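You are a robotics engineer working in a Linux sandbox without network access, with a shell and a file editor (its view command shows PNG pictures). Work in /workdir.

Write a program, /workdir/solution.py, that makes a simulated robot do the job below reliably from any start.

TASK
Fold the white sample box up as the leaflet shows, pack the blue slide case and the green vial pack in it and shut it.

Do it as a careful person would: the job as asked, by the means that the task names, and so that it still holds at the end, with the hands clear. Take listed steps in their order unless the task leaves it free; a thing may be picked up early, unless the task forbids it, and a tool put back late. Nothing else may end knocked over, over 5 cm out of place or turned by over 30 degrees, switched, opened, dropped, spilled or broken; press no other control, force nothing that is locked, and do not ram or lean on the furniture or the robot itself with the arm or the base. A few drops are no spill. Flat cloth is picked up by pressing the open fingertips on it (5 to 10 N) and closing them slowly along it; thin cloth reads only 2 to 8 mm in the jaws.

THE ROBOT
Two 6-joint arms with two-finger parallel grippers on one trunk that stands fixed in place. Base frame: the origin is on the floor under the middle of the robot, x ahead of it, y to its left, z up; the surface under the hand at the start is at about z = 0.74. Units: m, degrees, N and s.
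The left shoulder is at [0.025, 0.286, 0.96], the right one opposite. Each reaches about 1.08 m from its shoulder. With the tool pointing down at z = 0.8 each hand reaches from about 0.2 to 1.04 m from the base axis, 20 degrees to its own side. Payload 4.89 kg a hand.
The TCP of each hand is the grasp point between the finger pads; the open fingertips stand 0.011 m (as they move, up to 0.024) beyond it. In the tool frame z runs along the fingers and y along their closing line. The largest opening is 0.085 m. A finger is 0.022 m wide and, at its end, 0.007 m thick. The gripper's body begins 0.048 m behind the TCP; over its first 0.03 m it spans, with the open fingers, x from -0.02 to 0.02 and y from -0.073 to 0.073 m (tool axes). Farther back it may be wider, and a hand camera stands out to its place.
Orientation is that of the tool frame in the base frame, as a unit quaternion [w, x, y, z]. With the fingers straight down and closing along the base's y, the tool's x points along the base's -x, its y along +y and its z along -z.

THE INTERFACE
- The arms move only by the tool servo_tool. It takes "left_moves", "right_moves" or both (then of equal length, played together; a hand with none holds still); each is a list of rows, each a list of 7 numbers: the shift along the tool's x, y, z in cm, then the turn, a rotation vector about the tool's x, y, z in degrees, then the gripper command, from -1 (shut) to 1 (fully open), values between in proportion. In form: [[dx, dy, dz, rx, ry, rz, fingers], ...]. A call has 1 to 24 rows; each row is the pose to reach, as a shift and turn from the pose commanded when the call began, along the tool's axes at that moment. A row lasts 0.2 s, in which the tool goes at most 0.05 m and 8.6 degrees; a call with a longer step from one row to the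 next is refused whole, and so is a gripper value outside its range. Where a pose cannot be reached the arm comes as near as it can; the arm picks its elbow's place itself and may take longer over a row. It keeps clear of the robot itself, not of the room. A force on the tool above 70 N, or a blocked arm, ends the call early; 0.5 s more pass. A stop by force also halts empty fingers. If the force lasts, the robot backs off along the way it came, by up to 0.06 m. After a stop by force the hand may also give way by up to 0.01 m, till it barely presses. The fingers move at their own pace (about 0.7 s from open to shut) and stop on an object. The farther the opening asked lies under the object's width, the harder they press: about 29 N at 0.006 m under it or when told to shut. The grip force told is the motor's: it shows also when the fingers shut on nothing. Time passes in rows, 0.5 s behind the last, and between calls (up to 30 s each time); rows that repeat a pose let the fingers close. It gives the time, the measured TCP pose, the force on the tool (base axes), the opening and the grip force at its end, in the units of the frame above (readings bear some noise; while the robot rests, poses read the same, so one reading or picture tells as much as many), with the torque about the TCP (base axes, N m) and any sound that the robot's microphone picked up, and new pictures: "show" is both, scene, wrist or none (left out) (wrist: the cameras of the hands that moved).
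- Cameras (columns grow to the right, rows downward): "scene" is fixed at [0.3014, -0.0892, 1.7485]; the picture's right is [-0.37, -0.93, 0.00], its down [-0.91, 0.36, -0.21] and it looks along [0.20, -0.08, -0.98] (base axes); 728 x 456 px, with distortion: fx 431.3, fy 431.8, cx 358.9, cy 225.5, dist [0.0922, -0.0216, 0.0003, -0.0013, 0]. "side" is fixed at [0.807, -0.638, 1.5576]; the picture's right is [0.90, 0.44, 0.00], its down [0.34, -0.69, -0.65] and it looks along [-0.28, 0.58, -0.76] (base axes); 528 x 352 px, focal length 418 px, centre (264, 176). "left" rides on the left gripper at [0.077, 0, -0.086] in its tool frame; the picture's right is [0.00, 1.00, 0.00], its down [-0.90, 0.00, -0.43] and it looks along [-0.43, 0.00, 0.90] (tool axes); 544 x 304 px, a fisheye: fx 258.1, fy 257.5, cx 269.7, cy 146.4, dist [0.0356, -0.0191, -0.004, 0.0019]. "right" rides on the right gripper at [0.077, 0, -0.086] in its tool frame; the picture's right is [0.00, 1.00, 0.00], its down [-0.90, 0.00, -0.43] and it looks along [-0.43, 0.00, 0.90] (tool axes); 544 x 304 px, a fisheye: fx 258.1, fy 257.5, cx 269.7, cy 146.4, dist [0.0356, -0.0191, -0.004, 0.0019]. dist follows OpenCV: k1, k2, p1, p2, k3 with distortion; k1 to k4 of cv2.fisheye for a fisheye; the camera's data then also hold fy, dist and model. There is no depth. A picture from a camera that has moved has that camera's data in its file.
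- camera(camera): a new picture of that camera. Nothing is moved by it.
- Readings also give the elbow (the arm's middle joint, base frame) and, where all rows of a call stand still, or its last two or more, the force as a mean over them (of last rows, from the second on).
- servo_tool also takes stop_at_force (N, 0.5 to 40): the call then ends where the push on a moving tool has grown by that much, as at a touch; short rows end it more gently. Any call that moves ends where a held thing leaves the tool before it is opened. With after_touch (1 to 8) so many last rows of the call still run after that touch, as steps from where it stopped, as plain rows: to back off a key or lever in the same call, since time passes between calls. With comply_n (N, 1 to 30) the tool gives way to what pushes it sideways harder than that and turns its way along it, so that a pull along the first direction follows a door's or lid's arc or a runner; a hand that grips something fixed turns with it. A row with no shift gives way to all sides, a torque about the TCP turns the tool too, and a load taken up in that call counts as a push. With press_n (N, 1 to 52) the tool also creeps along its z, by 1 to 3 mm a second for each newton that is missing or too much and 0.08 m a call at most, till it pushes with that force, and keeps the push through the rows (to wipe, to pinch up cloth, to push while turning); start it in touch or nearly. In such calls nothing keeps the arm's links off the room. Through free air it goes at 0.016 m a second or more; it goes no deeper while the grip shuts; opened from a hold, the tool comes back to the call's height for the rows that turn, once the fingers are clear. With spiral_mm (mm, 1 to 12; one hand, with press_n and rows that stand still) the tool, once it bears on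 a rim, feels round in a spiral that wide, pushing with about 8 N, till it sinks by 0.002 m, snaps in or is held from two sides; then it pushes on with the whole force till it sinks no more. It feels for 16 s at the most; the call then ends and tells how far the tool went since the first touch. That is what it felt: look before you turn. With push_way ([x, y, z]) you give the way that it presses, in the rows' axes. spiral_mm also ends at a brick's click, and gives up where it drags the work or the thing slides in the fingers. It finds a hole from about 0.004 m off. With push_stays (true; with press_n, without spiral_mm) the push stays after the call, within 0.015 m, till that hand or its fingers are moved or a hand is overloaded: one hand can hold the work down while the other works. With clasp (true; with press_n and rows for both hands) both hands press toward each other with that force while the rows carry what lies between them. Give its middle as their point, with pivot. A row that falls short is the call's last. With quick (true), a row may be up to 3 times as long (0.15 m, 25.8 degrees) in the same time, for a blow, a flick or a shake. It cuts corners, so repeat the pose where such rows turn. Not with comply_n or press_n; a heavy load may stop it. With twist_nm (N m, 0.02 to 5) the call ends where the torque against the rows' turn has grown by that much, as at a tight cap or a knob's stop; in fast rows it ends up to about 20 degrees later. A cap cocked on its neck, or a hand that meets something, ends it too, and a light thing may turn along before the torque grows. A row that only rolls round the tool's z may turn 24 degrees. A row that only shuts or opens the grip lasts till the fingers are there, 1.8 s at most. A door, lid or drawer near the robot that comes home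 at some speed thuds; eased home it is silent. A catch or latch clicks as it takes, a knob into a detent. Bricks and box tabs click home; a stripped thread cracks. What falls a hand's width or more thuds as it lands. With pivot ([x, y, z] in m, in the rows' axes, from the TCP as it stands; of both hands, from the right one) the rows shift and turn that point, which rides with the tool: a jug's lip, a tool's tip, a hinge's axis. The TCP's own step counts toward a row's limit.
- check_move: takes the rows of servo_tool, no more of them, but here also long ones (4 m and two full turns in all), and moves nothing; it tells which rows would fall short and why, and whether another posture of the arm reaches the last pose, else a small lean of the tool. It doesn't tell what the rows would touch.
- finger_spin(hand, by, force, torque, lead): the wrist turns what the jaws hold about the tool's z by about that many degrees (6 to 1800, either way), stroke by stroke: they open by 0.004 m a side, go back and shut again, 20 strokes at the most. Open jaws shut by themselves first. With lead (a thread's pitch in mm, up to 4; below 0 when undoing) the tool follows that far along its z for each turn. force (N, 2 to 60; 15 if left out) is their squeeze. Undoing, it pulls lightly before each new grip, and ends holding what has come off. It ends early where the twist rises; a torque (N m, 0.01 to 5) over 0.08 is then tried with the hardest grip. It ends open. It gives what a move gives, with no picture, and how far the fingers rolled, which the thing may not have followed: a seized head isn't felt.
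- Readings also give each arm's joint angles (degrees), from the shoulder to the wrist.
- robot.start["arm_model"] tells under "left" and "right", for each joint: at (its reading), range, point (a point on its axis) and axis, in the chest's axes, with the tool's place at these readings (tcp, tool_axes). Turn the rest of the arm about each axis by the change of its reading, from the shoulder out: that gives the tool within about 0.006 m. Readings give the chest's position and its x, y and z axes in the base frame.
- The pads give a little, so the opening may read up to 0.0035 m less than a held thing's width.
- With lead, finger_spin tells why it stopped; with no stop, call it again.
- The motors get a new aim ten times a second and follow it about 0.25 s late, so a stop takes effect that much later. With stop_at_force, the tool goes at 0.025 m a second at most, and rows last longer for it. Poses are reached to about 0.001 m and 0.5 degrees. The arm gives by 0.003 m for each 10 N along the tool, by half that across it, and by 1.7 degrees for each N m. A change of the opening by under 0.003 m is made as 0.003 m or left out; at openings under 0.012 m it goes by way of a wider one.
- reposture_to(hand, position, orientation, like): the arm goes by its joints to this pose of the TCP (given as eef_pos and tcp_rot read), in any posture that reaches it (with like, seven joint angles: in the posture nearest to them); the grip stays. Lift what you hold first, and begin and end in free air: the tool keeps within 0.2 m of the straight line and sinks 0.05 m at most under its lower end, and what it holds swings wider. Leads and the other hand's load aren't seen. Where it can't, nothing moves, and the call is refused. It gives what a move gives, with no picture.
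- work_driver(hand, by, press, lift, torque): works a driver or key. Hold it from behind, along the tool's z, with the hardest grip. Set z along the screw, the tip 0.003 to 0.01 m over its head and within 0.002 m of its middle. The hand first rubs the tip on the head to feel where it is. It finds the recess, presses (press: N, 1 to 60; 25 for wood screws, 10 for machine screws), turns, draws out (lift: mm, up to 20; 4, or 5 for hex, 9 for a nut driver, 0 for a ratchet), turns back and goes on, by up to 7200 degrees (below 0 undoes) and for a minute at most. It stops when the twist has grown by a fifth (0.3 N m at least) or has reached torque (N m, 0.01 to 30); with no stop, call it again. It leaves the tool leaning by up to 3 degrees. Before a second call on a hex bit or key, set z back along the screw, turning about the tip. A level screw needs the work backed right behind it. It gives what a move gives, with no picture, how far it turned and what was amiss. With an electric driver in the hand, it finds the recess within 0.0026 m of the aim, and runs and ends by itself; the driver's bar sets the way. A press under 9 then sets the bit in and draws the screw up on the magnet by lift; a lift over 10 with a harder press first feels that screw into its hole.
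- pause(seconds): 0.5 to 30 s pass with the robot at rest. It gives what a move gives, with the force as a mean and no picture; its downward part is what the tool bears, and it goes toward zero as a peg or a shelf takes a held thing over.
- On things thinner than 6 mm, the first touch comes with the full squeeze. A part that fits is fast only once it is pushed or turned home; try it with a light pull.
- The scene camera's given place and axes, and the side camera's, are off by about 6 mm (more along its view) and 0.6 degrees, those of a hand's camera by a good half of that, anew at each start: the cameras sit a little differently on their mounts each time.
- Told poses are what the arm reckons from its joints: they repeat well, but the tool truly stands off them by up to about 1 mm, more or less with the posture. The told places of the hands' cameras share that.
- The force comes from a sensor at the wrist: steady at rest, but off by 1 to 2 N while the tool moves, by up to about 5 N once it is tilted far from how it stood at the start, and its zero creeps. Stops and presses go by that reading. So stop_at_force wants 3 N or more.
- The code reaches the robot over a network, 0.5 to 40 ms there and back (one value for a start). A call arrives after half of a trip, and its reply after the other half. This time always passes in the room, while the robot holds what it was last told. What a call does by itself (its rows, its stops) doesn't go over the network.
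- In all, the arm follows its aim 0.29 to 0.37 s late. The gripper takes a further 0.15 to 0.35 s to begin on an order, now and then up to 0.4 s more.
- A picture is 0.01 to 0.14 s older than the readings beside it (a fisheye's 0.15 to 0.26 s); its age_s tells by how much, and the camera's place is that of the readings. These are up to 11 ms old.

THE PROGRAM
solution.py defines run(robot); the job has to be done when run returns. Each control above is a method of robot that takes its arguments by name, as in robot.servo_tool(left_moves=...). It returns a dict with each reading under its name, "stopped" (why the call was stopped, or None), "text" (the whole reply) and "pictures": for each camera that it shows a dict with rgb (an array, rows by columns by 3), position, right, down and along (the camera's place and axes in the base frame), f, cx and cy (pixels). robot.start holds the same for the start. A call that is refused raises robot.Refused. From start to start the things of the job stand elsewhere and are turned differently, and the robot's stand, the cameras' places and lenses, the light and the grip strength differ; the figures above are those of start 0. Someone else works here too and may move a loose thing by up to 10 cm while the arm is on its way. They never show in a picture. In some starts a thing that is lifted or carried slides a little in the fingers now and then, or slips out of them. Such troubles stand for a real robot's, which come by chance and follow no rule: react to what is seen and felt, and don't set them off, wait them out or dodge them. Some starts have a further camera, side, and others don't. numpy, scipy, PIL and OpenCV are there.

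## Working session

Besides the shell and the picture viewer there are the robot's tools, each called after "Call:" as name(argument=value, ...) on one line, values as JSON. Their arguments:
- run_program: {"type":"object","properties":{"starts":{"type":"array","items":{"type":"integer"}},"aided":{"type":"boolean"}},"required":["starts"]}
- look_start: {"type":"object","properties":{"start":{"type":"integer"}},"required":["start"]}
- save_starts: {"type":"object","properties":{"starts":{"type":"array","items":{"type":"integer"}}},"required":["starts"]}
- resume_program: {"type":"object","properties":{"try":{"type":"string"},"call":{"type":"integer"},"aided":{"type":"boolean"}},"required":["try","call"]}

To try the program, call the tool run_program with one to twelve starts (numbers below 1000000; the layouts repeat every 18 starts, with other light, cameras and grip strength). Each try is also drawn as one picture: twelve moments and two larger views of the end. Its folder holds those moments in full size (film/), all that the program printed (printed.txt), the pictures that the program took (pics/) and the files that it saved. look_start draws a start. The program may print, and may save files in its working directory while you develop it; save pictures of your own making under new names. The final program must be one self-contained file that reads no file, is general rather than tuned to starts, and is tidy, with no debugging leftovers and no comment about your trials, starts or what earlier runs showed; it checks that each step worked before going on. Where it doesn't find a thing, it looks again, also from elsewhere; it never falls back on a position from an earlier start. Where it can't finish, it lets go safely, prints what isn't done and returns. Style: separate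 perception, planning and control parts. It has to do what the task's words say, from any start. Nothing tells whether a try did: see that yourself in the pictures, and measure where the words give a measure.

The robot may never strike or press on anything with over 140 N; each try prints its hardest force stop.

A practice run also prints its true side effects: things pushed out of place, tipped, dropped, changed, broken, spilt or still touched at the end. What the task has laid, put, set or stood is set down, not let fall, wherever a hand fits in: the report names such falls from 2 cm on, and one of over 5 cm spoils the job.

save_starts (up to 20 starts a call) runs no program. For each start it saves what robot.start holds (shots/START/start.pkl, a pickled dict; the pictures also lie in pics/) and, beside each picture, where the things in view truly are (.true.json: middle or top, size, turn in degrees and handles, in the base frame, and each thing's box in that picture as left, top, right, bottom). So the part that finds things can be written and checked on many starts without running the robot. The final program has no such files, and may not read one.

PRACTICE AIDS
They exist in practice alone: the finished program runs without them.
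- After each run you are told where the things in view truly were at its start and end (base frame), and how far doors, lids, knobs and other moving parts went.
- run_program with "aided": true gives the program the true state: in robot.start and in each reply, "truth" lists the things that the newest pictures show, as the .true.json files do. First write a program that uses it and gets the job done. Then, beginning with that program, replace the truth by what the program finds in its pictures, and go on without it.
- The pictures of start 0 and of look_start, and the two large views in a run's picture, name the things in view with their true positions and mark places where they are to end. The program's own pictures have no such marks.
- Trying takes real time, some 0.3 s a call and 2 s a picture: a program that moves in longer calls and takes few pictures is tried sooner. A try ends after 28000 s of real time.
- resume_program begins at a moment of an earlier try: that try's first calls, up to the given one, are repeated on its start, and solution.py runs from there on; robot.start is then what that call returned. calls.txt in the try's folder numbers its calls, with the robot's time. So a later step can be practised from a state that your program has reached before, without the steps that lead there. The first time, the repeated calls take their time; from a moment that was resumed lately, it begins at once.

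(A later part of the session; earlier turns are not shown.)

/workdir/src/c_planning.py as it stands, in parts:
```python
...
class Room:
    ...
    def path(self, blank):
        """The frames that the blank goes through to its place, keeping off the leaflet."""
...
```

View /workdir/dev/ends069.png

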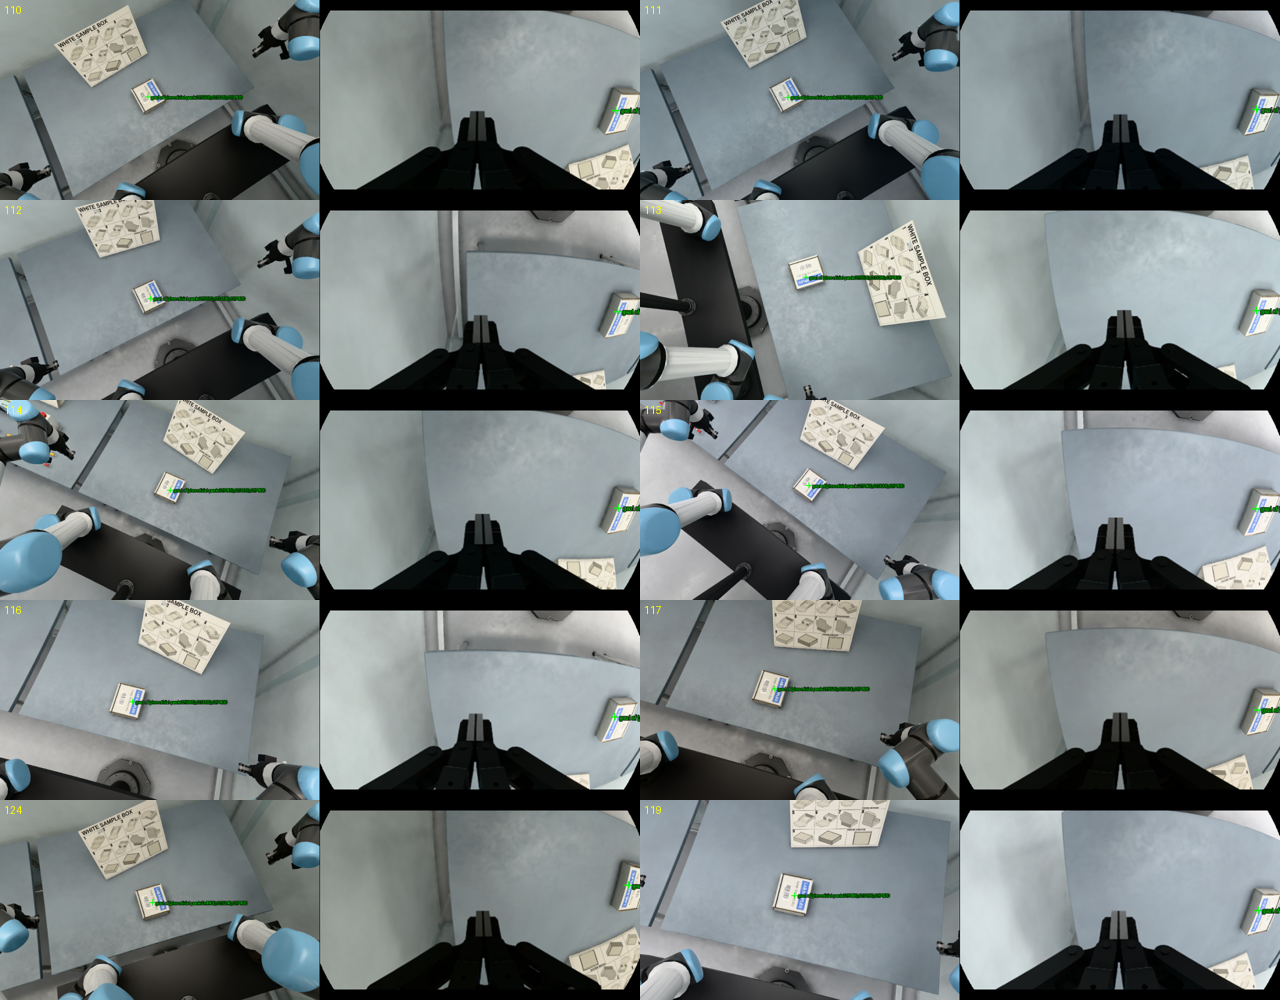

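Call:
run_program(starts=[118,120,121,122,123,125,126,127,142,5006,7311,20483])

```text
start 118: the program ran to its end; ended at 718 s after 361 calls; force stops 0; side effects: none; picture: runs/070_start118/film.png
truly, at the start (base frame, m): white sample box middle [0.484, -0.017, 0.741], turned -99.0 degrees; blue slide case middle [0.555, 0.286, 0.749], turned 113.0 degrees; white sample box inside top [0.486, -0.017, 0.743], turned -99.0 degrees; green vial pack middle [0.468, -0.258, 0.749], turned 156.0 degrees; white sample box right back ear middle [0.562, -0.135, 0.741], turned to 0.0 degrees (shut 90.0, open 0.0); white sample box right lid wing middle [0.657, -0.139, 0.741], turned to 0.0 degrees (shut 90.0, open 0.0); white sample box right side middle [0.468, -0.121, 0.741], turned to -0.0 degrees (shut 90.0, open 0.0); white sample box back wall middle [0.579, -0.031, 0.741], turned to -0.0 degrees (shut 90.0, open 0.0); white sample box lid middle [0.668, -0.045, 0.741], turned to 0.0 degrees (shut 90.0, open 0.0); white sample box lid flap middle [0.753, -0.058, 0.741], turned to 0.0 degrees (shut 90.0, open 0.0); white sample box right front ear middle [0.372, -0.107, 0.741], turned to -0.0 degrees (shut 90.0, open 0.0); white sample box left back ear middle [0.594, 0.073, 0.741], turned to 0.0 degrees (shut 90.0, open 0.0); white sample box left side middle [0.5, 0.088, 0.741], turned to -0.0 degrees (shut 90.0, open 0.0); white sample box left lid wing middle [0.685, 0.049, 0.741], turned to 0.0 degrees (shut 90.0, open 0.0); white sample box front wall middle [0.389, -0.002, 0.741], turned to -0.0 degrees (shut 90.0, open 0.0); white sample box left front ear middle [0.403, 0.102, 0.741], turned to -0.0 degrees (shut 90.0, open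 0.0)
truly, at the end (base frame, m): white sample box middle [0.547, 0.013, 0.741], turned -180.0 degrees; blue slide case middle [0.513, 0.015, 0.752], turned 90.0 degrees; white sample box inside top [0.547, 0.012, 0.743], turned -180.0 degrees; green vial pack middle [0.574, 0.013, 0.752], turned 91.0 degrees
truly, parts that move: white sample box right back ear turns from 90 (shut) to 0 (open) degrees: 0 at the start, -0.1 to 163.5 on the way, 89.4 at the end; white sample box right lid wing turns from 90 (shut) to 0 (open) degrees: 0 at the start, 0 to 151.9 on the way, 88.2 at the end; white sample box right side turns from 90 (shut) to 0 (open) degrees: -0 at the start, -0 to 132.1 on the way, 89.5 at the end; white sample box back wall turns from 90 (shut) to 0 (open) degrees: -0 at the start, -1.2 to 90.7 on the way, 87.4 at the end; white sample box lid turns from 90 (shut) to 0 (open) degrees: 0 at the start, -0.2 to 92.9 on the way, 92.9 at the end; white sample box lid flap turns from 90 (shut) to 0 (open) degrees: 0 at the start, -6.7 to 103.3 on the way, 86.7 at the end; white sample box right front ear turns from 90 (shut) to 0 (open) degrees: -0 at the start, -0 to 153.6 on the way, 89.6 at the end; white sample box left back ear turns from 90 (shut) to 0 (open) degrees: 0 at the start, -1.2 to 162.7 on the way, 89.4 at the end
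The box is folded, packed and shut.

start 120: the program ran to its end; ended at 585 s after 301 calls; force stops 0; side effects: none; picture: runs/070_start120/film.png
truly, at the start (base frame, m): white sample box middle [0.444, -0.048, 0.741], turned -132.0 degrees; blue slide case middle [0.358, 0.222, 0.749], turned 143.0 degrees; white sample box inside top [0.445, -0.049, 0.743], turned -132.0 degrees; green vial pack middle [0.394, -0.34, 0.749], turned -83.0 degrees; white sample box lid flap middle [0.645, -0.231, 0.741], turned to 0.0 degrees (shut 90.0, open 0.0); white sample box right lid wing middle [0.52, -0.246, 0.741], turned to 0.0 degrees (shut 90.0, open 0.0); white sample box lid middle [0.582, -0.173, 0.741], turned to 0.0 degrees (shut 90.0, open 0.0); white sample box left lid wing middle [0.648, -0.105, 0.741], turned to 0.0 degrees (shut 90.0, open 0.0); white sample box left side middle [0.515, 0.03, 0.741], turned to -0.0 degrees (shut 90.0, open 0.0); white sample box back wall middle [0.515, -0.112, 0.741], turned to -0.0 degrees (shut 90.0, open 0.0); white sample box left front ear middle [0.443, 0.096, 0.741], turned to -0.0 degrees (shut 90.0, open 0.0); white sample box right back ear middle [0.443, -0.19, 0.741], turned to 0.0 degrees (shut 90.0, open 0.0); white sample box left back ear middle [0.585, -0.034, 0.741], turned to 0.0 degrees (shut 90.0, open 0.0); white sample box front wall middle [0.373, 0.016, 0.741], turned to -0.0 degrees (shut 90.0, open 0.0); white sample box wall top middle [0.353, 0.035, 0.741], turned to -0.0 degrees (shut 90.0, open 0.0); white sample box inner wall middle [0.333, 0.053, 0.741], turned to 0.0 degrees (shut 90.0, open 0.0)
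truly, at the end (base frame, m): white sample box middle [0.545, 0.018, 0.741], turned -180.0 degrees; blue slide case middle [0.51, 0.019, 0.752], turned 90.0 degrees; white sample box inside top [0.545, 0.016, 0.743], turned -180.0 degrees; green vial pack middle [0.571, 0.02, 0.752], turned -89.0 degrees
truly, parts that move: white sample box lid flap turns from 90 (shut) to 0 (open) degrees: 0 at the start, -7.3 to 103.5 on the way, 86.6 at the end; white sample box right lid wing turns from 90 (shut) to 0 (open) degrees: 0 at the start, 0 to 154.2 on the way, 89.5 at the end; white sample box lid turns from 90 (shut) to 0 (open) degrees: 0 at the start, -0.4 to 93 on the way, 93 at the end; white sample box left lid wing turns from 90 (shut) to 0 (open) degrees: 0 at the start, 0 to 149 on the way, 87.7 at the end; white sample box left side turns from 90 (shut) to 0 (open) degrees: -0 at the start, -0 to 134.3 on the way, 89.5 at the end; white sample box back wall turns from 90 (shut) to 0 (open) degrees: -0 at the start, -1.2 to 90.7 on the way, 87.4 at the end; white sample box left front ear turns from 90 (shut) to 0 (open) degrees: -0 at the start, -0.3 to 153.1 on the way, 89.6 at the end; white sample box right back ear turns from 90 (shut) to 0 (open) degrees: 0 at the start, -0.2 to 163.1 on the way, 89.4 at the end
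The box is folded, packed and shut.

start 121: the program ran to its end; ended at 642 s after 313 calls; force stops 0; side effects: none; picture: runs/070_start121/film.png
truly, at the start (base frame, m): white sample box middle [0.573, 0.031, 0.741], turned -149.0 degrees; blue slide case middle [0.556, 0.298, 0.749], turned 164.0 degrees; white sample box inside top [0.574, 0.03, 0.743], turned -149.0 degrees; green vial pack middle [0.494, -0.305, 0.749], turned 109.0 degrees; white sample box left front ear middle [0.612, 0.169, 0.741], turned to -0.0 degrees (shut 90.0, open 0.0); white sample box inner wall middle [0.495, 0.16, 0.741], turned to 0.0 degrees (shut 90.0, open 0.0); white sample box wall top middle [0.509, 0.136, 0.741], turned to -0.0 degrees (shut 90.0, open 0.0); white sample box front wall middle [0.523, 0.113, 0.741], turned to -0.0 degrees (shut 90.0, open 0.0); white sample box right lid wing middle [0.59, -0.18, 0.741], turned to 0.0 degrees (shut 90.0, open 0.0); white sample box left side middle [0.663, 0.086, 0.741], turned to -0.0 degrees (shut 90.0, open 0.0); white sample box lid flap middle [0.714, -0.201, 0.741], turned to 0.0 degrees (shut 90.0, open 0.0); white sample box lid middle [0.669, -0.128, 0.741], turned to 0.0 degrees (shut 90.0, open 0.0); white sample box right back ear middle [0.532, -0.105, 0.741], turned to 0.0 degrees (shut 90.0, open 0.0); white sample box right front ear middle [0.432, 0.06, 0.741], turned to -0.0 degrees (shut 90.0, open 0.0); white sample box back wall middle [0.622, -0.051, 0.741], turned to -0.0 degrees (shut 90.0, open 0.0); white sample box left lid wing middle [0.752, -0.081, 0.741], turned to 0.0 degrees (shut 90.0, open 0.0)
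truly, at the end (base frame, m): white sample box middle [0.57, 0.017, 0.741], turned 179.0 degrees; blue slide case middle [0.533, 0.021, 0.752], turned 89.0 degrees; white sample box inside top [0.57, 0.016, 0.743], turned 179.0 degrees; green vial pack middle [0.597, 0.018, 0.752], turned 89.0 degrees
truly, parts that move: white sample box left front ear turns from 90 (shut) to 0 (open) degrees: -0 at the start, -0.3 to 155.3 on the way, 89.6 at the end; white sample box inner wall turns from 90 (shut) to 0 (open) degrees: 0 at the start, 0 to 123.6 on the way, 86.6 at the end; white sample box wall top turns from 90 (shut) to 0 (open) degrees: -0 at the start, -0 to 95.8 on the way, 92.5 at the end; white sample box front wall turns from 90 (shut) to 0 (open) degrees: -0 at the start, -0.1 to 90.8 on the way, 89.4 at the end; white sample box right lid wing turns from 90 (shut) to 0 (open) degrees: 0 at the start, 0 to 153 on the way, 88.7 at the end; white sample box left side turns from 90 (shut) to 0 (open) degrees: -0 at the start, -0.1 to 134.3 on the way, 89.5 at the end; white sample box lid flap turns from 90 (shut) to 0 (open) degrees: 0 at the start, -7.1 to 103.2 on the way, 86 at the end; white sample box lid turns from 90 (shut) to 0 (open) degrees: 0 at the start, -0.5 to 93.6 on the way, 93.6 at the end
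The box is folded, packed and shut.

start 122: the program ran to its end; ended at 657 s after 331 calls; force stops 0; side effects: none; picture: runs/070_start122/film.png
truly, at the start (base frame, m): white sample box middle [0.421, -0.003, 0.741], turned -93.0 degrees; blue slide case middle [0.436, 0.27, 0.749], turned 121.0 degrees; white sample box inside top [0.422, -0.004, 0.743], turned -93.0 degrees; green vial pack middle [0.404, -0.219, 0.749], turned -103.0 degrees; white sample box left back ear middle [0.52, 0.098, 0.741], turned to 0.0 degrees (shut 90.0, open 0.0); white sample box left lid wing middle [0.614, 0.083, 0.741], turned to 0.0 degrees (shut 90.0, open 0.0); white sample box right lid wing middle [0.605, -0.107, 0.741], turned to 0.0 degrees (shut 90.0, open 0.0); white sample box left side middle [0.425, 0.102, 0.741], turned to -0.0 degrees (shut 90.0, open 0.0); white sample box right back ear middle [0.511, -0.113, 0.741], turned to 0.0 degrees (shut 90.0, open 0.0); box leaflet middle [0.895, -0.1, 0.873], turned -80.0 degrees; white sample box back wall middle [0.516, -0.008, 0.741], turned to -0.0 degrees (shut 90.0, open 0.0); white sample box lid middle [0.607, -0.012, 0.741], turned to -0.0 degrees (shut 90.0, open 0.0); white sample box left front ear middle [0.328, 0.106, 0.741], turned to -0.0 degrees (shut 90.0, open 0.0); white sample box lid flap middle [0.692, -0.016, 0.741], turned to 0.0 degrees (shut 90.0, open 0.0); white sample box right side middle [0.416, -0.109, 0.741], turned to -0.0 degrees (shut 90.0, open 0.0); white sample box front wall middle [0.325, 0.001, 0.741], turned to -0.0 degrees (shut 90.0, open 0.0)
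truly, at the end (base frame, m): white sample box middle [0.547, 0.02, 0.741], turned -179.0 degrees; blue slide case middle [0.511, 0.022, 0.752], turned 91.0 degrees; white sample box inside top [0.547, 0.019, 0.743], turned -179.0 degrees; green vial pack middle [0.574, 0.016, 0.752], turned -89.0 degrees
truly, parts that move: white sample box left back ear turns from 90 (shut) to 0 (open) degrees: 0 at the start, -2.1 to 162.8 on the way, 89.4 at the end; white sample box left lid wing turns from 90 (shut) to 0 (open) degrees: 0 at the start, 0 to 155.3 on the way, 89.5 at the end; white sample box right lid wing turns from 90 (shut) to 0 (open) degrees: 0 at the start, 0 to 153.9 on the way, 89.4 at the end; white sample box left side turns from 90 (shut) to 0 (open) degrees: -0 at the start, -0.1 to 135.4 on the way, 89.5 at the end; white sample box right back ear turns from 90 (shut) to 0 (open) degrees: 0 at the start, -0.3 to 163.4 on the way, 89.4 at the end; white sample box back wall turns from 90 (shut) to 0 (open) degrees: -0 at the start, -1.2 to 90.7 on the way, 87.4 at the end; white sample box lid turns from 90 (shut) to 0 (open) degrees: -0 at the start, -0.2 to 93.1 on the way, 93.1 at the end; white sample box left front ear turns from 90 (shut) to 0 (open) degrees: -0 at the start, -2.1 to 154.2 on the way, 89.6 at the end
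The box is folded, packed and shut.

start 123: the program ran to its end; ended at 643 s after 312 calls; force stops 0; side effects: none; picture: runs/070_start123/film.png
truly, at the start (base frame, m): white sample box middle [0.517, 0.046, 0.741], turned -121.0 degrees; blue slide case middle [0.443, 0.277, 0.749], turned 47.0 degrees; white sample box inside top [0.519, 0.046, 0.743], turned -121.0 degrees; green vial pack middle [0.419, -0.228, 0.749], turned 138.0 degrees; white sample box right lid wing middle [0.63, -0.133, 0.741], turned to 0.0 degrees (shut 90.0, open 0.0); white sample box right back ear middle [0.544, -0.093, 0.741], turned to 0.0 degrees (shut 90.0, open 0.0); white sample box left front ear middle [0.488, 0.187, 0.741], turned to -0.0 degrees (shut 90.0, open 0.0); white sample box lid flap middle [0.75, -0.094, 0.741], turned to 0.0 degrees (shut 90.0, open 0.0); white sample box lid middle [0.677, -0.05, 0.741], turned to -0.0 degrees (shut 90.0, open 0.0); white sample box left side middle [0.572, 0.137, 0.741], turned to -0.0 degrees (shut 90.0, open 0.0); white sample box back wall middle [0.599, -0.003, 0.741], turned to -0.0 degrees (shut 90.0, open 0.0); white sample box right side middle [0.463, -0.044, 0.741], turned to -0.0 degrees (shut 90.0, open 0.0); white sample box left back ear middle [0.653, 0.087, 0.741], turned to 0.0 degrees (shut 90.0, open 0.0); white sample box left lid wing middle [0.728, 0.03, 0.741], turned to 0.0 degrees (shut 90.0, open 0.0); white sample box front wall middle [0.435, 0.096, 0.741], turned to -0.0 degrees (shut 90.0, open 0.0); white sample box wall top middle [0.412, 0.11, 0.741], turned to -0.0 degrees (shut 90.0, open 0.0)
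truly, at the end (base frame, m): white sample box middle [0.549, 0.019, 0.741], turned -180.0 degrees; blue slide case middle [0.514, 0.015, 0.752], turned 90.0 degrees; white sample box inside top [0.549, 0.017, 0.743], turned -180.0 degrees; green vial pack middle [0.575, 0.018, 0.752], turned 90.0 degrees
truly, parts that move: white sample box right lid wing turns from 90 (shut) to 0 (open) degrees: 0 at the start, 0 to 150.4 on the way, 87.7 at the end; white sample box right back ear turns from 90 (shut) to 0 (open) degrees: 0 at the start, -0.2 to 163.6 on the way, 89.4 at the end; white sample box left front ear turns from 90 (shut) to 0 (open) degrees: -0 at the start, -0.9 to 154 on the way, 89.6 at the end; white sample box lid flap turns from 90 (shut) to 0 (open) degrees: 0 at the start, -7.9 to 103 on the way, 86.5 at the end; white sample box lid turns from 90 (shut) to 0 (open) degrees: -0 at the start, -0.3 to 93.1 on the way, 93.1 at the end; white sample box left side turns from 90 (shut) to 0 (open) degrees: -0 at the start, -0.1 to 134.6 on the way, 89.5 at the end; white sample box back wall turns from 90 (shut) to 0 (open) degrees: -0 at the start, -1 to 90.8 on the way, 87.4 at the end; white sample box right side turns from 90 (shut) to 0 (open) degrees: -0 at the start, -0.1 to 133.3 on the way, 89.5 at the end
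The box is folded, packed and shut.

start 125: the program ran to its end; ended at 711 s after 359 calls; force stops 0; side effects: none; picture: runs/070_start125/film.png
truly, at the start (base frame, m): white sample box middle [0.56, 0.009, 0.741], turned -146.0 degrees; blue slide case middle [0.528, 0.273, 0.749], turned -155.0 degrees; white sample box inside top [0.561, 0.008, 0.743], turned -146.0 degrees; green vial pack middle [0.445, -0.277, 0.749], turned -122.0 degrees; white sample box right lid wing middle [0.586, -0.201, 0.741], turned to 0.0 degrees (shut 90.0, open 0.0); white sample box right back ear middle [0.525, -0.129, 0.741], turned to 0.0 degrees (shut 90.0, open 0.0); white sample box lid flap middle [0.712, -0.217, 0.741], turned to 0.0 degrees (shut 90.0, open 0.0); white sample box lid middle [0.664, -0.145, 0.741], turned to 0.0 degrees (shut 90.0, open 0.0); white sample box left front ear middle [0.593, 0.149, 0.741], turned to -0.0 degrees (shut 90.0, open 0.0); white sample box back wall middle [0.613, -0.07, 0.741], turned to -0.0 degrees (shut 90.0, open 0.0); white sample box right side middle [0.472, -0.05, 0.741], turned to -0.0 degrees (shut 90.0, open 0.0); white sample box left side middle [0.648, 0.068, 0.741], turned to -0.0 degrees (shut 90.0, open 0.0); white sample box left lid wing middle [0.744, -0.095, 0.741], turned to 0.0 degrees (shut 90.0, open 0.0); box leaflet middle [0.926, 0.054, 0.873], turned -96.0 degrees; white sample box inner wall middle [0.476, 0.134, 0.741], turned to 0.0 degrees (shut 90.0, open 0.0); white sample box wall top middle [0.491, 0.111, 0.741], turned to -0.0 degrees (shut 90.0, open 0.0)
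truly, at the end (base frame, m): white sample box middle [0.549, 0.015, 0.741], turned 180.0 degrees; blue slide case middle [0.514, 0.008, 0.752], turned -89.0 degrees; white sample box inside top [0.549, 0.014, 0.743], turned 180.0 degrees; green vial pack middle [0.577, 0.012, 0.752], turned -90.0 degrees
truly, parts that move: white sample box right lid wing turns from 90 (shut) to 0 (open) degrees: 0 at the start, 0 to 152.3 on the way, 88.4 at the end; white sample box right back ear turns from 90 (shut) to 0 (open) degrees: 0 at the start, 0 to 164.7 on the way, 89.4 at the end; white sample box lid flap turns from 90 (shut) to 0 (open) degrees: 0 at the start, -7.4 to 102.6 on the way, 87 at the end; white sample box lid turns from 90 (shut) to 0 (open) degrees: 0 at the start, -0.4 to 92.5 on the way, 92.5 at the end; white sample box left front ear turns from 90 (shut) to 0 (open) degrees: -0 at the start, -0.5 to 154.7 on the way, 89.6 at the end; white sample box back wall turns from 90 (shut) to 0 (open) degrees: -0 at the start, -1.1 to 90.7 on the way, 87.3 at the end; white sample box right side turns from 90 (shut) to 0 (open) degrees: -0 at the start, -0 to 131.4 on the way, 89.5 at the end; white sample box left side turns from 90 (shut) to 0 (open) degrees: -0 at the start, -0.1 to 134.4 on the way, 89.5 at the end
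The box is folded, packed and shut.

start 126: the program ran to its end; ended at 655 s after 330 calls; force stops 0; side effects: none; picture: runs/070_start126/film.png
truly, at the start (base frame, m): white sample box middle [0.448, -0.075, 0.741], turned -95.0 degrees; blue slide case middle [0.475, 0.128, 0.749], turned 173.0 degrees; white sample box inside top [0.45, -0.075, 0.743], turned -95.0 degrees; green vial pack middle [0.47, -0.373, 0.749], turned -134.0 degrees; white sample box left back ear middle [0.553, 0.021, 0.741], turned to 0.0 degrees (shut 90.0, open 0.0); white sample box right lid wing middle [0.628, -0.187, 0.741], turned to 0.0 degrees (shut 90.0, open 0.0); white sample box right back ear middle [0.533, -0.189, 0.741], turned to 0.0 degrees (shut 90.0, open 0.0); white sample box left lid wing middle [0.646, 0.002, 0.741], turned to 0.0 degrees (shut 90.0, open 0.0); white sample box left side middle [0.458, 0.03, 0.741], turned to -0.0 degrees (shut 90.0, open 0.0); white sample box right side middle [0.438, -0.18, 0.741], turned to -0.0 degrees (shut 90.0, open 0.0); white sample box back wall middle [0.544, -0.084, 0.741], turned to -0.0 degrees (shut 90.0, open 0.0); white sample box lid middle [0.634, -0.092, 0.741], turned to -0.0 degrees (shut 90.0, open 0.0); white sample box left front ear middle [0.361, 0.039, 0.741], turned to -0.0 degrees (shut 90.0, open 0.0); white sample box lid flap middle [0.719, -0.1, 0.741], turned to 0.0 degrees (shut 90.0, open 0.0); white sample box right front ear middle [0.341, -0.171, 0.741], turned to -0.0 degrees (shut 90.0, open 0.0); box leaflet middle [0.916, -0.014, 0.873], turned -80.0 degrees
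truly, at the end (base frame, m): white sample box middle [0.545, 0.015, 0.741], turned 180.0 degrees; blue slide case middle [0.51, 0.016, 0.752], turned 89.0 degrees; white sample box inside top [0.545, 0.013, 0.743], turned 180.0 degrees; green vial pack middle [0.572, 0.008, 0.752], turned -91.0 degrees
truly, parts that move: white sample box left back ear turns from 90 (shut) to 0 (open) degrees: 0 at the start, -0.5 to 163.8 on the way, 89.4 at the end; white sample box right lid wing turns from 90 (shut) to 0 (open) degrees: 0 at the start, 0 to 155.1 on the way, 89.9 at the end; white sample box right back ear turns from 90 (shut) to 0 (open) degrees: 0 at the start, -0.3 to 164.2 on the way, 89.4 at the end; white sample box left lid wing turns from 90 (shut) to 0 (open) degrees: 0 at the start, 0 to 154.1 on the way, 89.2 at the end; white sample box left side turns from 90 (shut) to 0 (open) degrees: -0 at the start, -0 to 134.4 on the way, 89.5 at the end; white sample box right side turns from 90 (shut) to 0 (open) degrees: -0 at the start, -0.1 to 133.8 on the way, 89.5 at the end; white sample box back wall turns from 90 (shut) to 0 (open) degrees: -0 at the start, -0.7 to 90.7 on the way, 87.4 at the end; white sample box lid turns from 90 (shut) to 0 (open) degrees: -0 at the start, -0.2 to 93.1 on the way, 93.1 at the end
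The box is folded, packed and shut.

start 127: the program ran to its end; ended at 669 s after 339 calls; force stops 0; side effects: none; picture: runs/070_start127/film.png
truly, at the start (base frame, m): white sample box middle [0.495, 0.045, 0.741], turned -128.0 degrees; blue slide case middle [0.475, 0.325, 0.749], turned 160.0 degrees; white sample box inside top [0.496, 0.044, 0.743], turned -128.0 degrees; green vial pack middle [0.518, -0.324, 0.749], turned -105.0 degrees; white sample box right lid wing middle [0.584, -0.147, 0.741], turned to 0.0 degrees (shut 90.0, open 0.0); white sample box lid flap middle [0.708, -0.124, 0.741], turned to 0.0 degrees (shut 90.0, open 0.0); white sample box lid middle [0.641, -0.071, 0.741], turned to 0.0 degrees (shut 90.0, open 0.0); white sample box right back ear middle [0.504, -0.097, 0.741], turned to 0.0 degrees (shut 90.0, open 0.0); white sample box left front ear middle [0.484, 0.188, 0.741], turned to -0.0 degrees (shut 90.0, open 0.0); white sample box left side middle [0.56, 0.128, 0.741], turned to -0.0 degrees (shut 90.0, open 0.0); white sample box back wall middle [0.57, -0.014, 0.741], turned to -0.0 degrees (shut 90.0, open 0.0); white sample box left lid wing middle [0.702, 0.002, 0.741], turned to 0.0 degrees (shut 90.0, open 0.0); white sample box left back ear middle [0.635, 0.069, 0.741], turned to 0.0 degrees (shut 90.0, open 0.0); box leaflet middle [0.944, -0.028, 0.873], turned -81.0 degrees; white sample box right side middle [0.429, -0.038, 0.741], turned to -0.0 degrees (shut 90.0, open 0.0); white sample box front wall middle [0.42, 0.104, 0.741], turned to -0.0 degrees (shut 90.0, open 0.0)
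truly, at the end (base frame, m): white sample box middle [0.544, 0.017, 0.741], turned -179.0 degrees; blue slide case middle [0.506, 0.017, 0.752], turned 92.0 degrees; white sample box inside top [0.544, 0.015, 0.743], turned -179.0 degrees; green vial pack middle [0.569, 0.013, 0.752], turned -88.0 degrees
truly, parts that move: white sample box right lid wing turns from 90 (shut) to 0 (open) degrees: 0 at the start, 0 to 152.7 on the way, 88.3 at the end; white sample box lid flap turns from 90 (shut) to 0 (open) degrees: 0 at the start, -6.8 to 100.2 on the way, 86.9 at the end; white sample box lid turns from 90 (shut) to 0 (open) degrees: 0 at the start, -0.3 to 92.7 on the way, 92.7 at the end; white sample box right back ear turns from 90 (shut) to 0 (open) degrees: 0 at the start, -0.1 to 164.1 on the way, 89.4 at the end; white sample box left front ear turns from 90 (shut) to 0 (open) degrees: -0 at the start, -1 to 152.8 on the way, 89.6 at the end; white sample box left side turns from 90 (shut) to 0 (open) degrees: -0 at the start, -0.1 to 134.7 on the way, 89.5 at the end; white sample box back wall turns from 90 (shut) to 0 (open) degrees: -0 at the start, -1.1 to 90.7 on the way, 87.3 at the end; white sample box left lid wing turns from 90 (shut) to 0 (open) degrees: 0 at the start, 0 to 150.5 on the way, 87.7 at the end
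The box is folded, packed and shut.

start 142: the program ran to its end; ended at 602 s after 303 calls; force stops 0; side effects: none; picture: runs/070_start142/film.png
truly, at the start (base frame, m): white sample box middle [0.435, 0.02, 0.741], turned -179.0 degrees; blue slide case middle [0.359, 0.304, 0.749], turned -116.0 degrees; white sample box inside top [0.435, 0.018, 0.743], turned -179.0 degrees; green vial pack middle [0.33, -0.343, 0.749], turned -102.0 degrees; white sample box left lid wing middle [0.534, -0.167, 0.741], turned to 0.0 degrees (shut 90.0, open 0.0); box leaflet middle [0.799, 0.065, 0.873], turned -76.0 degrees; white sample box lid middle [0.438, -0.166, 0.741], turned to 0.0 degrees (shut 90.0, open 0.0); white sample box left back ear middle [0.542, -0.073, 0.741], turned to 0.0 degrees (shut 90.0, open 0.0); white sample box lid flap middle [0.44, -0.252, 0.741], turned to 0.0 degrees (shut 90.0, open 0.0); white sample box back wall middle [0.437, -0.076, 0.741], turned to -0.0 degrees (shut 90.0, open 0.0); white sample box left front ear middle [0.538, 0.119, 0.741], turned to -0.0 degrees (shut 90.0, open 0.0); white sample box right lid wing middle [0.343, -0.171, 0.741], turned to 0.0 degrees (shut 90.0, open 0.0); white sample box left side middle [0.54, 0.022, 0.741], turned to -0.0 degrees (shut 90.0, open 0.0); white sample box right back ear middle [0.331, -0.078, 0.741], turned to 0.0 degrees (shut 90.0, open 0.0); white sample box inner wall middle [0.431, 0.17, 0.741], turned to 0.0 degrees (shut 90.0, open 0.0); white sample box wall top middle [0.432, 0.143, 0.741], turned to -0.0 degrees (shut 90.0, open 0.0)
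truly, at the end (base frame, m): white sample box middle [0.441, 0.026, 0.741], turned -179.0 degrees; blue slide case middle [0.407, 0.02, 0.752], turned -89.0 degrees; white sample box inside top [0.441, 0.024, 0.743], turned -179.0 degrees; green vial pack middle [0.468, 0.022, 0.752], turned -89.0 degrees
truly, parts that move: white sample box left lid wing turns from 90 (shut) to 0 (open) degrees: 0 at the start, 0 to 152 on the way, 88 at the end; white sample box lid turns from 90 (shut) to 0 (open) degrees: 0 at the start, -0.5 to 93.3 on the way, 93.3 at the end; white sample box left back ear turns from 90 (shut) to 0 (open) degrees: 0 at the start, -1.6 to 164 on the way, 89.4 at the end; white sample box lid flap turns from 90 (shut) to 0 (open) degrees: 0 at the start, -7.2 to 103 on the way, 86.4 at the end; white sample box back wall turns from 90 (shut) to 0 (open) degrees: -0 at the start, -1.5 to 90.7 on the way, 87.4 at the end; white sample box left front ear turns from 90 (shut) to 0 (open) degrees: -0 at the start, -1.6 to 155.3 on the way, 89.6 at the end; white sample box right lid wing turns from 90 (shut) to 0 (open) degrees: 0 at the start, 0 to 155.4 on the way, 89.9 at the end; white sample box left side turns from 90 (shut) to 0 (open) degrees: -0 at the start, -0 to 135.1 on the way, 89.5 at the end
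The box is folded, packed and shut.

start 5006: the program ran to its end; ended at 639 s after 329 calls; force stops 0; side effects: none; picture: runs/070_start5006/film.png
truly, at the start (base frame, m): white sample box middle [0.51, -0.01, 0.741], turned -96.0 degrees; blue slide case middle [0.439, 0.216, 0.749], turned 172.0 degrees; white sample box inside top [0.512, -0.01, 0.743], turned -96.0 degrees; green vial pack middle [0.479, -0.236, 0.749], turned -159.0 degrees; white sample box left side middle [0.522, 0.095, 0.741], turned to -0.0 degrees (shut 90.0, open 0.0); white sample box left back ear middle [0.616, 0.085, 0.741], turned to 0.0 degrees (shut 90.0, open 0.0); white sample box left front ear middle [0.425, 0.106, 0.741], turned to -0.0 degrees (shut 90.0, open 0.0); white sample box left lid wing middle [0.709, 0.064, 0.741], turned to 0.0 degrees (shut 90.0, open 0.0); white sample box right lid wing middle [0.688, -0.125, 0.741], turned to 0.0 degrees (shut 90.0, open 0.0); white sample box back wall middle [0.605, -0.02, 0.741], turned to -0.0 degrees (shut 90.0, open 0.0); white sample box right back ear middle [0.593, -0.125, 0.741], turned to 0.0 degrees (shut 90.0, open 0.0); white sample box front wall middle [0.415, 0.001, 0.741], turned to -0.0 degrees (shut 90.0, open 0.0); white sample box lid middle [0.695, -0.03, 0.741], turned to -0.0 degrees (shut 90.0, open 0.0); box leaflet middle [0.897, 0.076, 0.873], turned -85.0 degrees; white sample box wall top middle [0.388, 0.004, 0.741], turned to -0.0 degrees (shut 90.0, open 0.0); white sample box right side middle [0.498, -0.115, 0.741], turned to -0.0 degrees (shut 90.0, open 0.0)
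truly, at the end (base frame, m): white sample box middle [0.547, 0.003, 0.741], turned 180.0 degrees; blue slide case middle [0.511, 0.005, 0.752], turned 90.0 degrees; white sample box inside top [0.547, 0.002, 0.743], turned 180.0 degrees; green vial pack middle [0.573, -0.001, 0.752], turned -90.0 degrees
truly, parts that move: white sample box left side turns from 90 (shut) to 0 (open) degrees: -0 at the start, -0 to 134.7 on the way, 89.5 at the end; white sample box left back ear turns from 90 (shut) to 0 (open) degrees: 0 at the start, -0.9 to 163.7 on the way, 89.4 at the end; white sample box left front ear turns from 90 (shut) to 0 (open) degrees: -0 at the start, -0.9 to 151.4 on the way, 89.6 at the end; white sample box left lid wing turns from 90 (shut) to 0 (open) degrees: 0 at the start, 0 to 146.8 on the way, 87.7 at the end; white sample box right lid wing turns from 90 (shut) to 0 (open) degrees: 0 at the start, 0 to 152.3 on the way, 88.5 at the end; white sample box back wall turns from 90 (shut) to 0 (open) degrees: -0 at the start, -1.5 to 90.7 on the way, 87.3 at the end; white sample box right back ear turns from 90 (shut) to 0 (open) degrees: 0 at the start, -0.1 to 163.6 on the way, 89.4 at the end; white sample box front wall turns from 90 (shut) to 0 (open) degrees: -0 at the start, -0.1 to 90.6 on the way, 89.4 at the end
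The box is folded, packed and shut.

start 7311: the program ran to its end; ended at 664 s after 330 calls; force stops 0; side effects: none; picture: runs/070_start7311/film.png
truly, at the start (base frame, m): white sample box middle [0.56, -0.013, 0.741], turned 177.0 degrees; blue slide case middle [0.461, 0.237, 0.749], turned 159.0 degrees; white sample box inside top [0.56, -0.015, 0.743], turned 177.0 degrees; green vial pack middle [0.355, -0.183, 0.749], turned -153.0 degrees; white sample box lid flap middle [0.547, -0.285, 0.741], turned to 0.0 degrees (shut 90.0, open 0.0); white sample box left lid wing middle [0.646, -0.206, 0.741], turned to 0.0 degrees (shut 90.0, open 0.0); white sample box lid middle [0.551, -0.199, 0.741], turned to 0.0 degrees (shut 90.0, open 0.0); white sample box right lid wing middle [0.456, -0.197, 0.741], turned to 0.0 degrees (shut 90.0, open 0.0); white sample box left back ear middle [0.66, -0.113, 0.741], turned to 0.0 degrees (shut 90.0, open 0.0); white sample box inner wall middle [0.567, 0.137, 0.741], turned to 0.0 degrees (shut 90.0, open 0.0); white sample box back wall middle [0.555, -0.109, 0.741], turned to -0.0 degrees (shut 90.0, open 0.0); white sample box left front ear middle [0.67, 0.079, 0.741], turned to -0.0 degrees (shut 90.0, open 0.0); white sample box wall top middle [0.566, 0.11, 0.741], turned to -0.0 degrees (shut 90.0, open 0.0); white sample box right back ear middle [0.45, -0.103, 0.741], turned to 0.0 degrees (shut 90.0, open 0.0); white sample box front wall middle [0.564, 0.083, 0.741], turned to -0.0 degrees (shut 90.0, open 0.0); white sample box left side middle [0.665, -0.018, 0.741], turned to -0.0 degrees (shut 90.0, open 0.0)
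truly, at the end (base frame, m): white sample box middle [0.547, 0.011, 0.741], turned 180.0 degrees; blue slide case middle [0.512, 0.01, 0.752], turned 90.0 degrees; white sample box inside top [0.547, 0.009, 0.743], turned 180.0 degrees; green vial pack middle [0.574, 0.006, 0.752], turned -90.0 degrees
truly, parts that move: white sample box lid flap turns from 90 (shut) to 0 (open) degrees: 0 at the start, -7.7 to 103.4 on the way, 86.8 at the end; white sample box left lid wing turns from 90 (shut) to 0 (open) degrees: 0 at the start, 0 to 151.7 on the way, 88.1 at the end; white sample box lid turns from 90 (shut) to 0 (open) degrees: 0 at the start, -0.3 to 92.7 on the way, 92.7 at the end; white sample box right lid wing turns from 90 (shut) to 0 (open) degrees: 0 at the start, 0 to 153 on the way, 88.6 at the end; white sample box left back ear turns from 90 (shut) to 0 (open) degrees: 0 at the start, -0.8 to 162.5 on the way, 89.4 at the end; white sample box inner wall turns from 90 (shut) to 0 (open) degrees: 0 at the start, 0 to 122.8 on the way, 86.5 at the end; white sample box back wall turns from 90 (shut) to 0 (open) degrees: -0 at the start, -1.2 to 90.7 on the way, 87.3 at the end; white sample box left front ear turns from 90 (shut) to 0 (open) degrees: -0 at the start, -0.8 to 153.2 on the way, 89.6 at the end
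The box is folded, packed and shut.

start 20483: the program ran to its end; ended at 676 s after 328 calls; force stops 0; side effects: none; picture: runs/070_start20483/film.png
truly, at the start (base frame, m): white sample box middle [0.56, 0.009, 0.741], turned -146.0 degrees; blue slide case middle [0.528, 0.273, 0.749], turned -155.0 degrees; white sample box inside top [0.561, 0.008, 0.743], turned -146.0 degrees; green vial pack middle [0.445, -0.277, 0.749], turned -122.0 degrees; white sample box lid flap middle [0.712, -0.216, 0.741], turned to 0.0 degrees (shut 90.0, open 0.0); white sample box right lid wing middle [0.587, -0.201, 0.741], turned to 0.0 degrees (shut 90.0, open 0.0); white sample box lid middle [0.664, -0.145, 0.741], turned to 0.0 degrees (shut 90.0, open 0.0); white sample box right back ear middle [0.525, -0.128, 0.741], turned to 0.0 degrees (shut 90.0, open 0.0); white sample box left front ear middle [0.593, 0.149, 0.741], turned to -0.0 degrees (shut 90.0, open 0.0); white sample box left lid wing middle [0.744, -0.095, 0.741], turned to 0.0 degrees (shut 90.0, open 0.0); white sample box back wall middle [0.613, -0.07, 0.741], turned to -0.0 degrees (shut 90.0, open 0.0); white sample box left side middle [0.648, 0.068, 0.741], turned to -0.0 degrees (shut 90.0, open 0.0); white sample box inner wall middle [0.476, 0.134, 0.741], turned to 0.0 degrees (shut 90.0, open 0.0); white sample box left back ear middle [0.701, -0.011, 0.741], turned to 0.0 degrees (shut 90.0, open 0.0); white sample box wall top middle [0.491, 0.112, 0.741], turned to -0.0 degrees (shut 90.0, open 0.0); white sample box right side middle [0.472, -0.049, 0.741], turned to -0.0 degrees (shut 90.0, open 0.0)
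truly, at the end (base frame, m): white sample box middle [0.548, 0.014, 0.741], turned -179.0 degrees; blue slide case middle [0.514, 0.009, 0.752], turned -89.0 degrees; white sample box inside top [0.548, 0.013, 0.743], turned -179.0 degrees; green vial pack middle [0.576, 0.011, 0.752], turned -89.0 degrees
truly, parts that move: white sample box lid flap turns from 90 (shut) to 0 (open) degrees: 0 at the start, -7.1 to 103.2 on the way, 86.9 at the end; white sample box right lid wing turns from 90 (shut) to 0 (open) degrees: 0 at the start, 0 to 154.5 on the way, 89.9 at the end; white sample box lid turns from 90 (shut) to 0 (open) degrees: 0 at the start, -0.8 to 92.7 on the way, 92.7 at the end; white sample box right back ear turns from 90 (shut) to 0 (open) degrees: 0 at the start, -0.2 to 163.4 on the way, 89.4 at the end; white sample box left front ear turns from 90 (shut) to 0 (open) degrees: -0 at the start, -0.2 to 153.7 on the way, 89.6 at the end; white sample box left lid wing turns from 90 (shut) to 0 (open) degrees: 0 at the start, 0 to 150.3 on the way, 87.7 at the end; white sample box back wall turns from 90 (shut) to 0 (open) degrees: -0 at the start, -1.7 to 90.7 on the way, 87.3 at the end; white sample box left side turns from 90 (shut) to 0 (open) degrees: -0 at the start, -0 to 134.2 on the way, 89.5 at the end
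The box is folded, packed and shut.
```

```bash
cd /workdir; python3 - <<'E'
from PIL import Image, ImageDraw
import glob,os
S=[118,120,121,122,123,125,126,127,142,5006,7311,20483]
out=Image.new('RGB',(1280,1200))
for i,s in enumerate(S):
    im=Image.open(f'/workdir/runs/070_start{s}/film.png').convert('RGB'); W,H=im.size
    c=im.crop((0,600,W,H)).resize((640,200)); ImageDraw.Draw(c).text((4,4),str(s),fill='yellow')
    out.paste(c,((i%2)*640,(i//2)*200))
out.save('/workdir/dev/ends070.png')
for d in sorted(glob.glob('/workdir/runs/069_*')+glob.glob('/workdir/runs/070_*')):
    L=[l.split() for l in open(d+'/calls.txt')]
    seq=''.join({'servo_tool':'.','camera':'C','pause':'P','check_move':'k'}.get(l[3],'?') for l in L)
    pics=sorted(p for p in os.listdir(d+'/pics') if p.endswith('.png'))
    cams=[p.split('_')[-1][0].upper() for p in pics if not p.startswith('000')]
    it=iter(cams); 
    seq=''.join(next(it,'C') if c=='C' else c for c in seq)
    import re
    print(os.path.basename(d), re.sub(r'\.+',lambda m:str(len(m.group())),seq))
E
ls runs/070_start118/pics | head -12; sort -k4 runs/070_start118/calls.txt | awk '{$1=$2=$3=""; print}' | sort | uniq -c
```

```text
069_start110 1SS1L1L1L2R1R1R2S1SS1Sk2L4L6Sk2R4R6S9S1L4L13P2L13P2L1L2P2L2P2L1L13P3P2L2L30L1R4R2P2R2P2R1R14P11P4R1R6P3P5R4R3P4R2L1Sk2L4L6L1Sk2R4R7L1L17P5R1
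069_start111 1SS1L1L1L2R1R1R2S1SS1Sk2L4L6Sk2R4R6S9S1L4L13P2L13P2L1L2P2L2P2L1L14P3P2L2L30L1R4R2P2R2P2R1R13P11P4R1R6P3P5R4R3P4R2L1Sk2L4L6L1Sk2R4R7L1L17P5R1
069_start112 1SS1L1L1L2R1R1R2S1SS1Sk2R4R6S9S1L4L13P2L13P2L1L2P2L2P2L1L13P3P2L2L30L1R4R2P2R2P2R1R14P11P4R1R6P3P5R4R3P4R2L1S1Sk2L4L6L1Sk2R4R7L1L17P5R1
069_start113 1SS1L1L1L2R1R1R2S1SS1Sk2L4L6Sk2R4R6S8S9S1L4L13P2L13P2L1L2P2L2P2L1L13P3P2L2L30L1R4R2P2R2P2R1R14P11P4R1R6P3P5R4R3P4R2L1Sk2L4L6L1Sk2R4R7L1L17P5R1
069_start114 1SS1L1L1L2R1R1R2S1SS1Sk2L4L6Sk2R4R6Sk2R4R6S8S9S1L4L13P2L13P2L1L2P2L2P2L1L13P3P2L2L28L1R4R2P2R2P2R1R13P11P4R1R6P3P5R4R3P4R2L1Sk2L4L6L1Sk2R4R7L1L17P5R1
069_start115 1SS1L1L1L2R1R1R2S1SS1Sk2R4R6S9S9S9S1L4L13P2L14P2L1L2P2L2P2L1L13P3P2L2L29L1R4R2P2R2P2R1R14P11P4R1R6P3P5R4R3P4R2L1Sk2L4L6L1Sk2R4R7L1L17P5R1
069_start116 1SS1L1L1L2R1R1R2S1SS1Sk2L4L6Sk2R4R6S9S9S1L4L13P2L13P2L1L2P2L2P2L1L13P3P2L2L29L1R4R2P2R2P2R1R14P11P4R1R6P3P5R4R3P4R2L1Sk2L4L6L1Sk2R4R7L1L17P5R1
069_start117 1SS1L1L1L2R1R1R2S1SS1Sk2L4L6Sk2R4R6S9S1L4L14P2L13P2L1L2P2L2P2L1L13P3P2L2L29L1R4R2P2R2P2R1R14P11P4R1R6P3P5R4R3P4R2L1Sk2L4L6L1Sk2R4R7L1L17P5R1
069_start119 1SS1L1L1L2R1R1R2S1SS1Sk2L4L6S9S1L4L13P2L13P2L1L2P2L2P2L1L13P3P2L2L30L1R4R2P2R2P2R1R13P11P4R1R6P3P5R4R3P4R2L1Sk2L4L6L1Sk2R4R7L1L17P5R1
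069_start124 1SS1L1L1L2R1R1R2S1SS1Sk2R20Sk2R4R6S1S1L4L14P2L13P2L1L2P2L2P2L1L13P3P2L2L28L1R4R2P2R2P2R1R13P11P4R1R6P3P5R4R3P4R2L1Sk2L4L6L1Sk2R4R7L1L17P5R1
070_start118 1SS1L1L1L2R1R1R2S1SS1Sk2L4L6Sk2R4R6S9S1L4L13P2L14P2L1L2P2L2P2L1L13P3P2L2L31L1R4R2P2R2P2R1R14P11P4R1R6P3P5R4R3P4R2L1Sk2L19S1L1Sk2L4L6L1Sk2R4R7L1L17P5R1
070_start120 1SS1L1L1L2R1R1R2S1SS1S9S1L4L14P2L14P2L1L2P2L2P2L1L14P3P2L2L30L1R4R2P2R2P2R1R13P11P4R1R6P3P5R4R3P4R2L1Sk2L4L6L1Sk2R4R7L1L17P5R1
070_start121 1SS1L1L1L2R1R1R2S1SS1Sk2R4R6S9S1L4L13P2L13P2L1L2P2L2P2L1L12P3P2L2L29L1R4R2P2R2P2R1R14P11P4R1R6P3P5R4R3P4R2L1Sk2L4L6L1Sk2R4R7L1L17P5R1
070_start122 1SS1L1L1L2R1R1R2S1SS1Sk2L4L6Sk2R4R6S9S1L4L13P2L13P2L1L2P2L2P2L1L13P3P2L2L31L1R4R2P2R2P2R1R13P11P4R1R6P3P5R4R3P4R2L1Sk2L4L6L1Sk2R4R7L1L17P5R1
070_start123 1SS1L1L1L2R1R1R2S1SS1Sk2R4R6S9S1L4L13P2L13P2L1L2P2L2P2L1L13P3P2L2L28L1R4R2P2R2P2R1R13P11P4R1R6P3P5R4R3P4R2L1Sk2L4L6L1Sk2R4R7L1L17P5R1
070_start125 1SS1L1L1L2R1R1R2S1SS1Sk2L4L6Sk2R4R6S9S1L4L13P2L14P2L1L2P2L2P2L1L13P3P2L2L30L1R4R2P2R2P2R1R14P11P4R1R6P3P5R4R3P4R2L1Sk2L18S1L1Sk2L4L6L1Sk2R4R7L1L17P5R1
070_start126 1SS1L1L1L2R1R1R2S1SS1Sk2L4L6Sk2R4R6S9S1L4L13P2L13P2L1L2P2L2P2L1L13P3P2L2L29L1R4R2P2R2P2R1R14P11P4R1R6P3P5R4R3P4R2L1Sk2L4L6L1Sk2R4R7L1L17P5R1
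070_start127 1SS1L1L1L2R1R1R2S1SS1Sk2R19Sk2R4R6S9S1S1L4L13P2L13P2L1L2P2L2P2L1L13P3P2L2L28L1R4R2P2R2P2R1R14P11P4R1R6P3P5R4R3P4R2L1Sk2L4L6L1Sk2R4R7L1L17P5R1
070_start142 1SS1L1L1L2R1R1R2S1SS1Sk2R4R6S1L4L14P2L13P2L1L2P2L2P2L1L13P3P2L2L28L1R4R2P2R2P2R1R13P11P4R1R6P3P5R4R3P4R2L1Sk2L4L6L1Sk2R4R7L1L17P5R1
070_start20483 1SS1L1L1L2R1R1R2S1SS1Sk2L4L6Sk2R4R6S9S1L4L13P2L13P2L1L2P2L2P2L1L13P3P2L2L28L1R4R2P2R2P2R1R13P11P4R1R6P3P5R4R3P4R2L1Sk2L4L6L1Sk2R4R7L1L17P5R1
070_start5006 1SS1L1L1L2R1R1R2S1SS1Sk2L4L6Sk2R4R6S9S1L4L14P2L13P2L1L2P2L2P2L1L13P3P2L2L28L1R4R2P2R2P2R1R13P11P4R1R6P3P5R4R3P4R2L1Sk2L4L6L1Sk2R4R7L1L17P5R1
070_start7311 1SS1L1L1L2R1R1R2S1SS1Sk2L4L6Sk2R4R6S9S1L4L13P2L13P2L1L2P2L2P2L1L13P3P2L2L30L1R4R2P2R2P2R1R13P11P4R1R6P3P5R4R3P4R2L1Sk2L4L6L1Sk2R4R7L1L17P5R1
000_left.json
000_left.png
000_right.json
000_right.png
000_scene.json
000_scene.png
000_side.json
000_side.png
002_scene.json
002_scene.png
003_scene.json
003_scene.png
     55    camera
      5    check_move
     14    pause
    287    servo_tool
```

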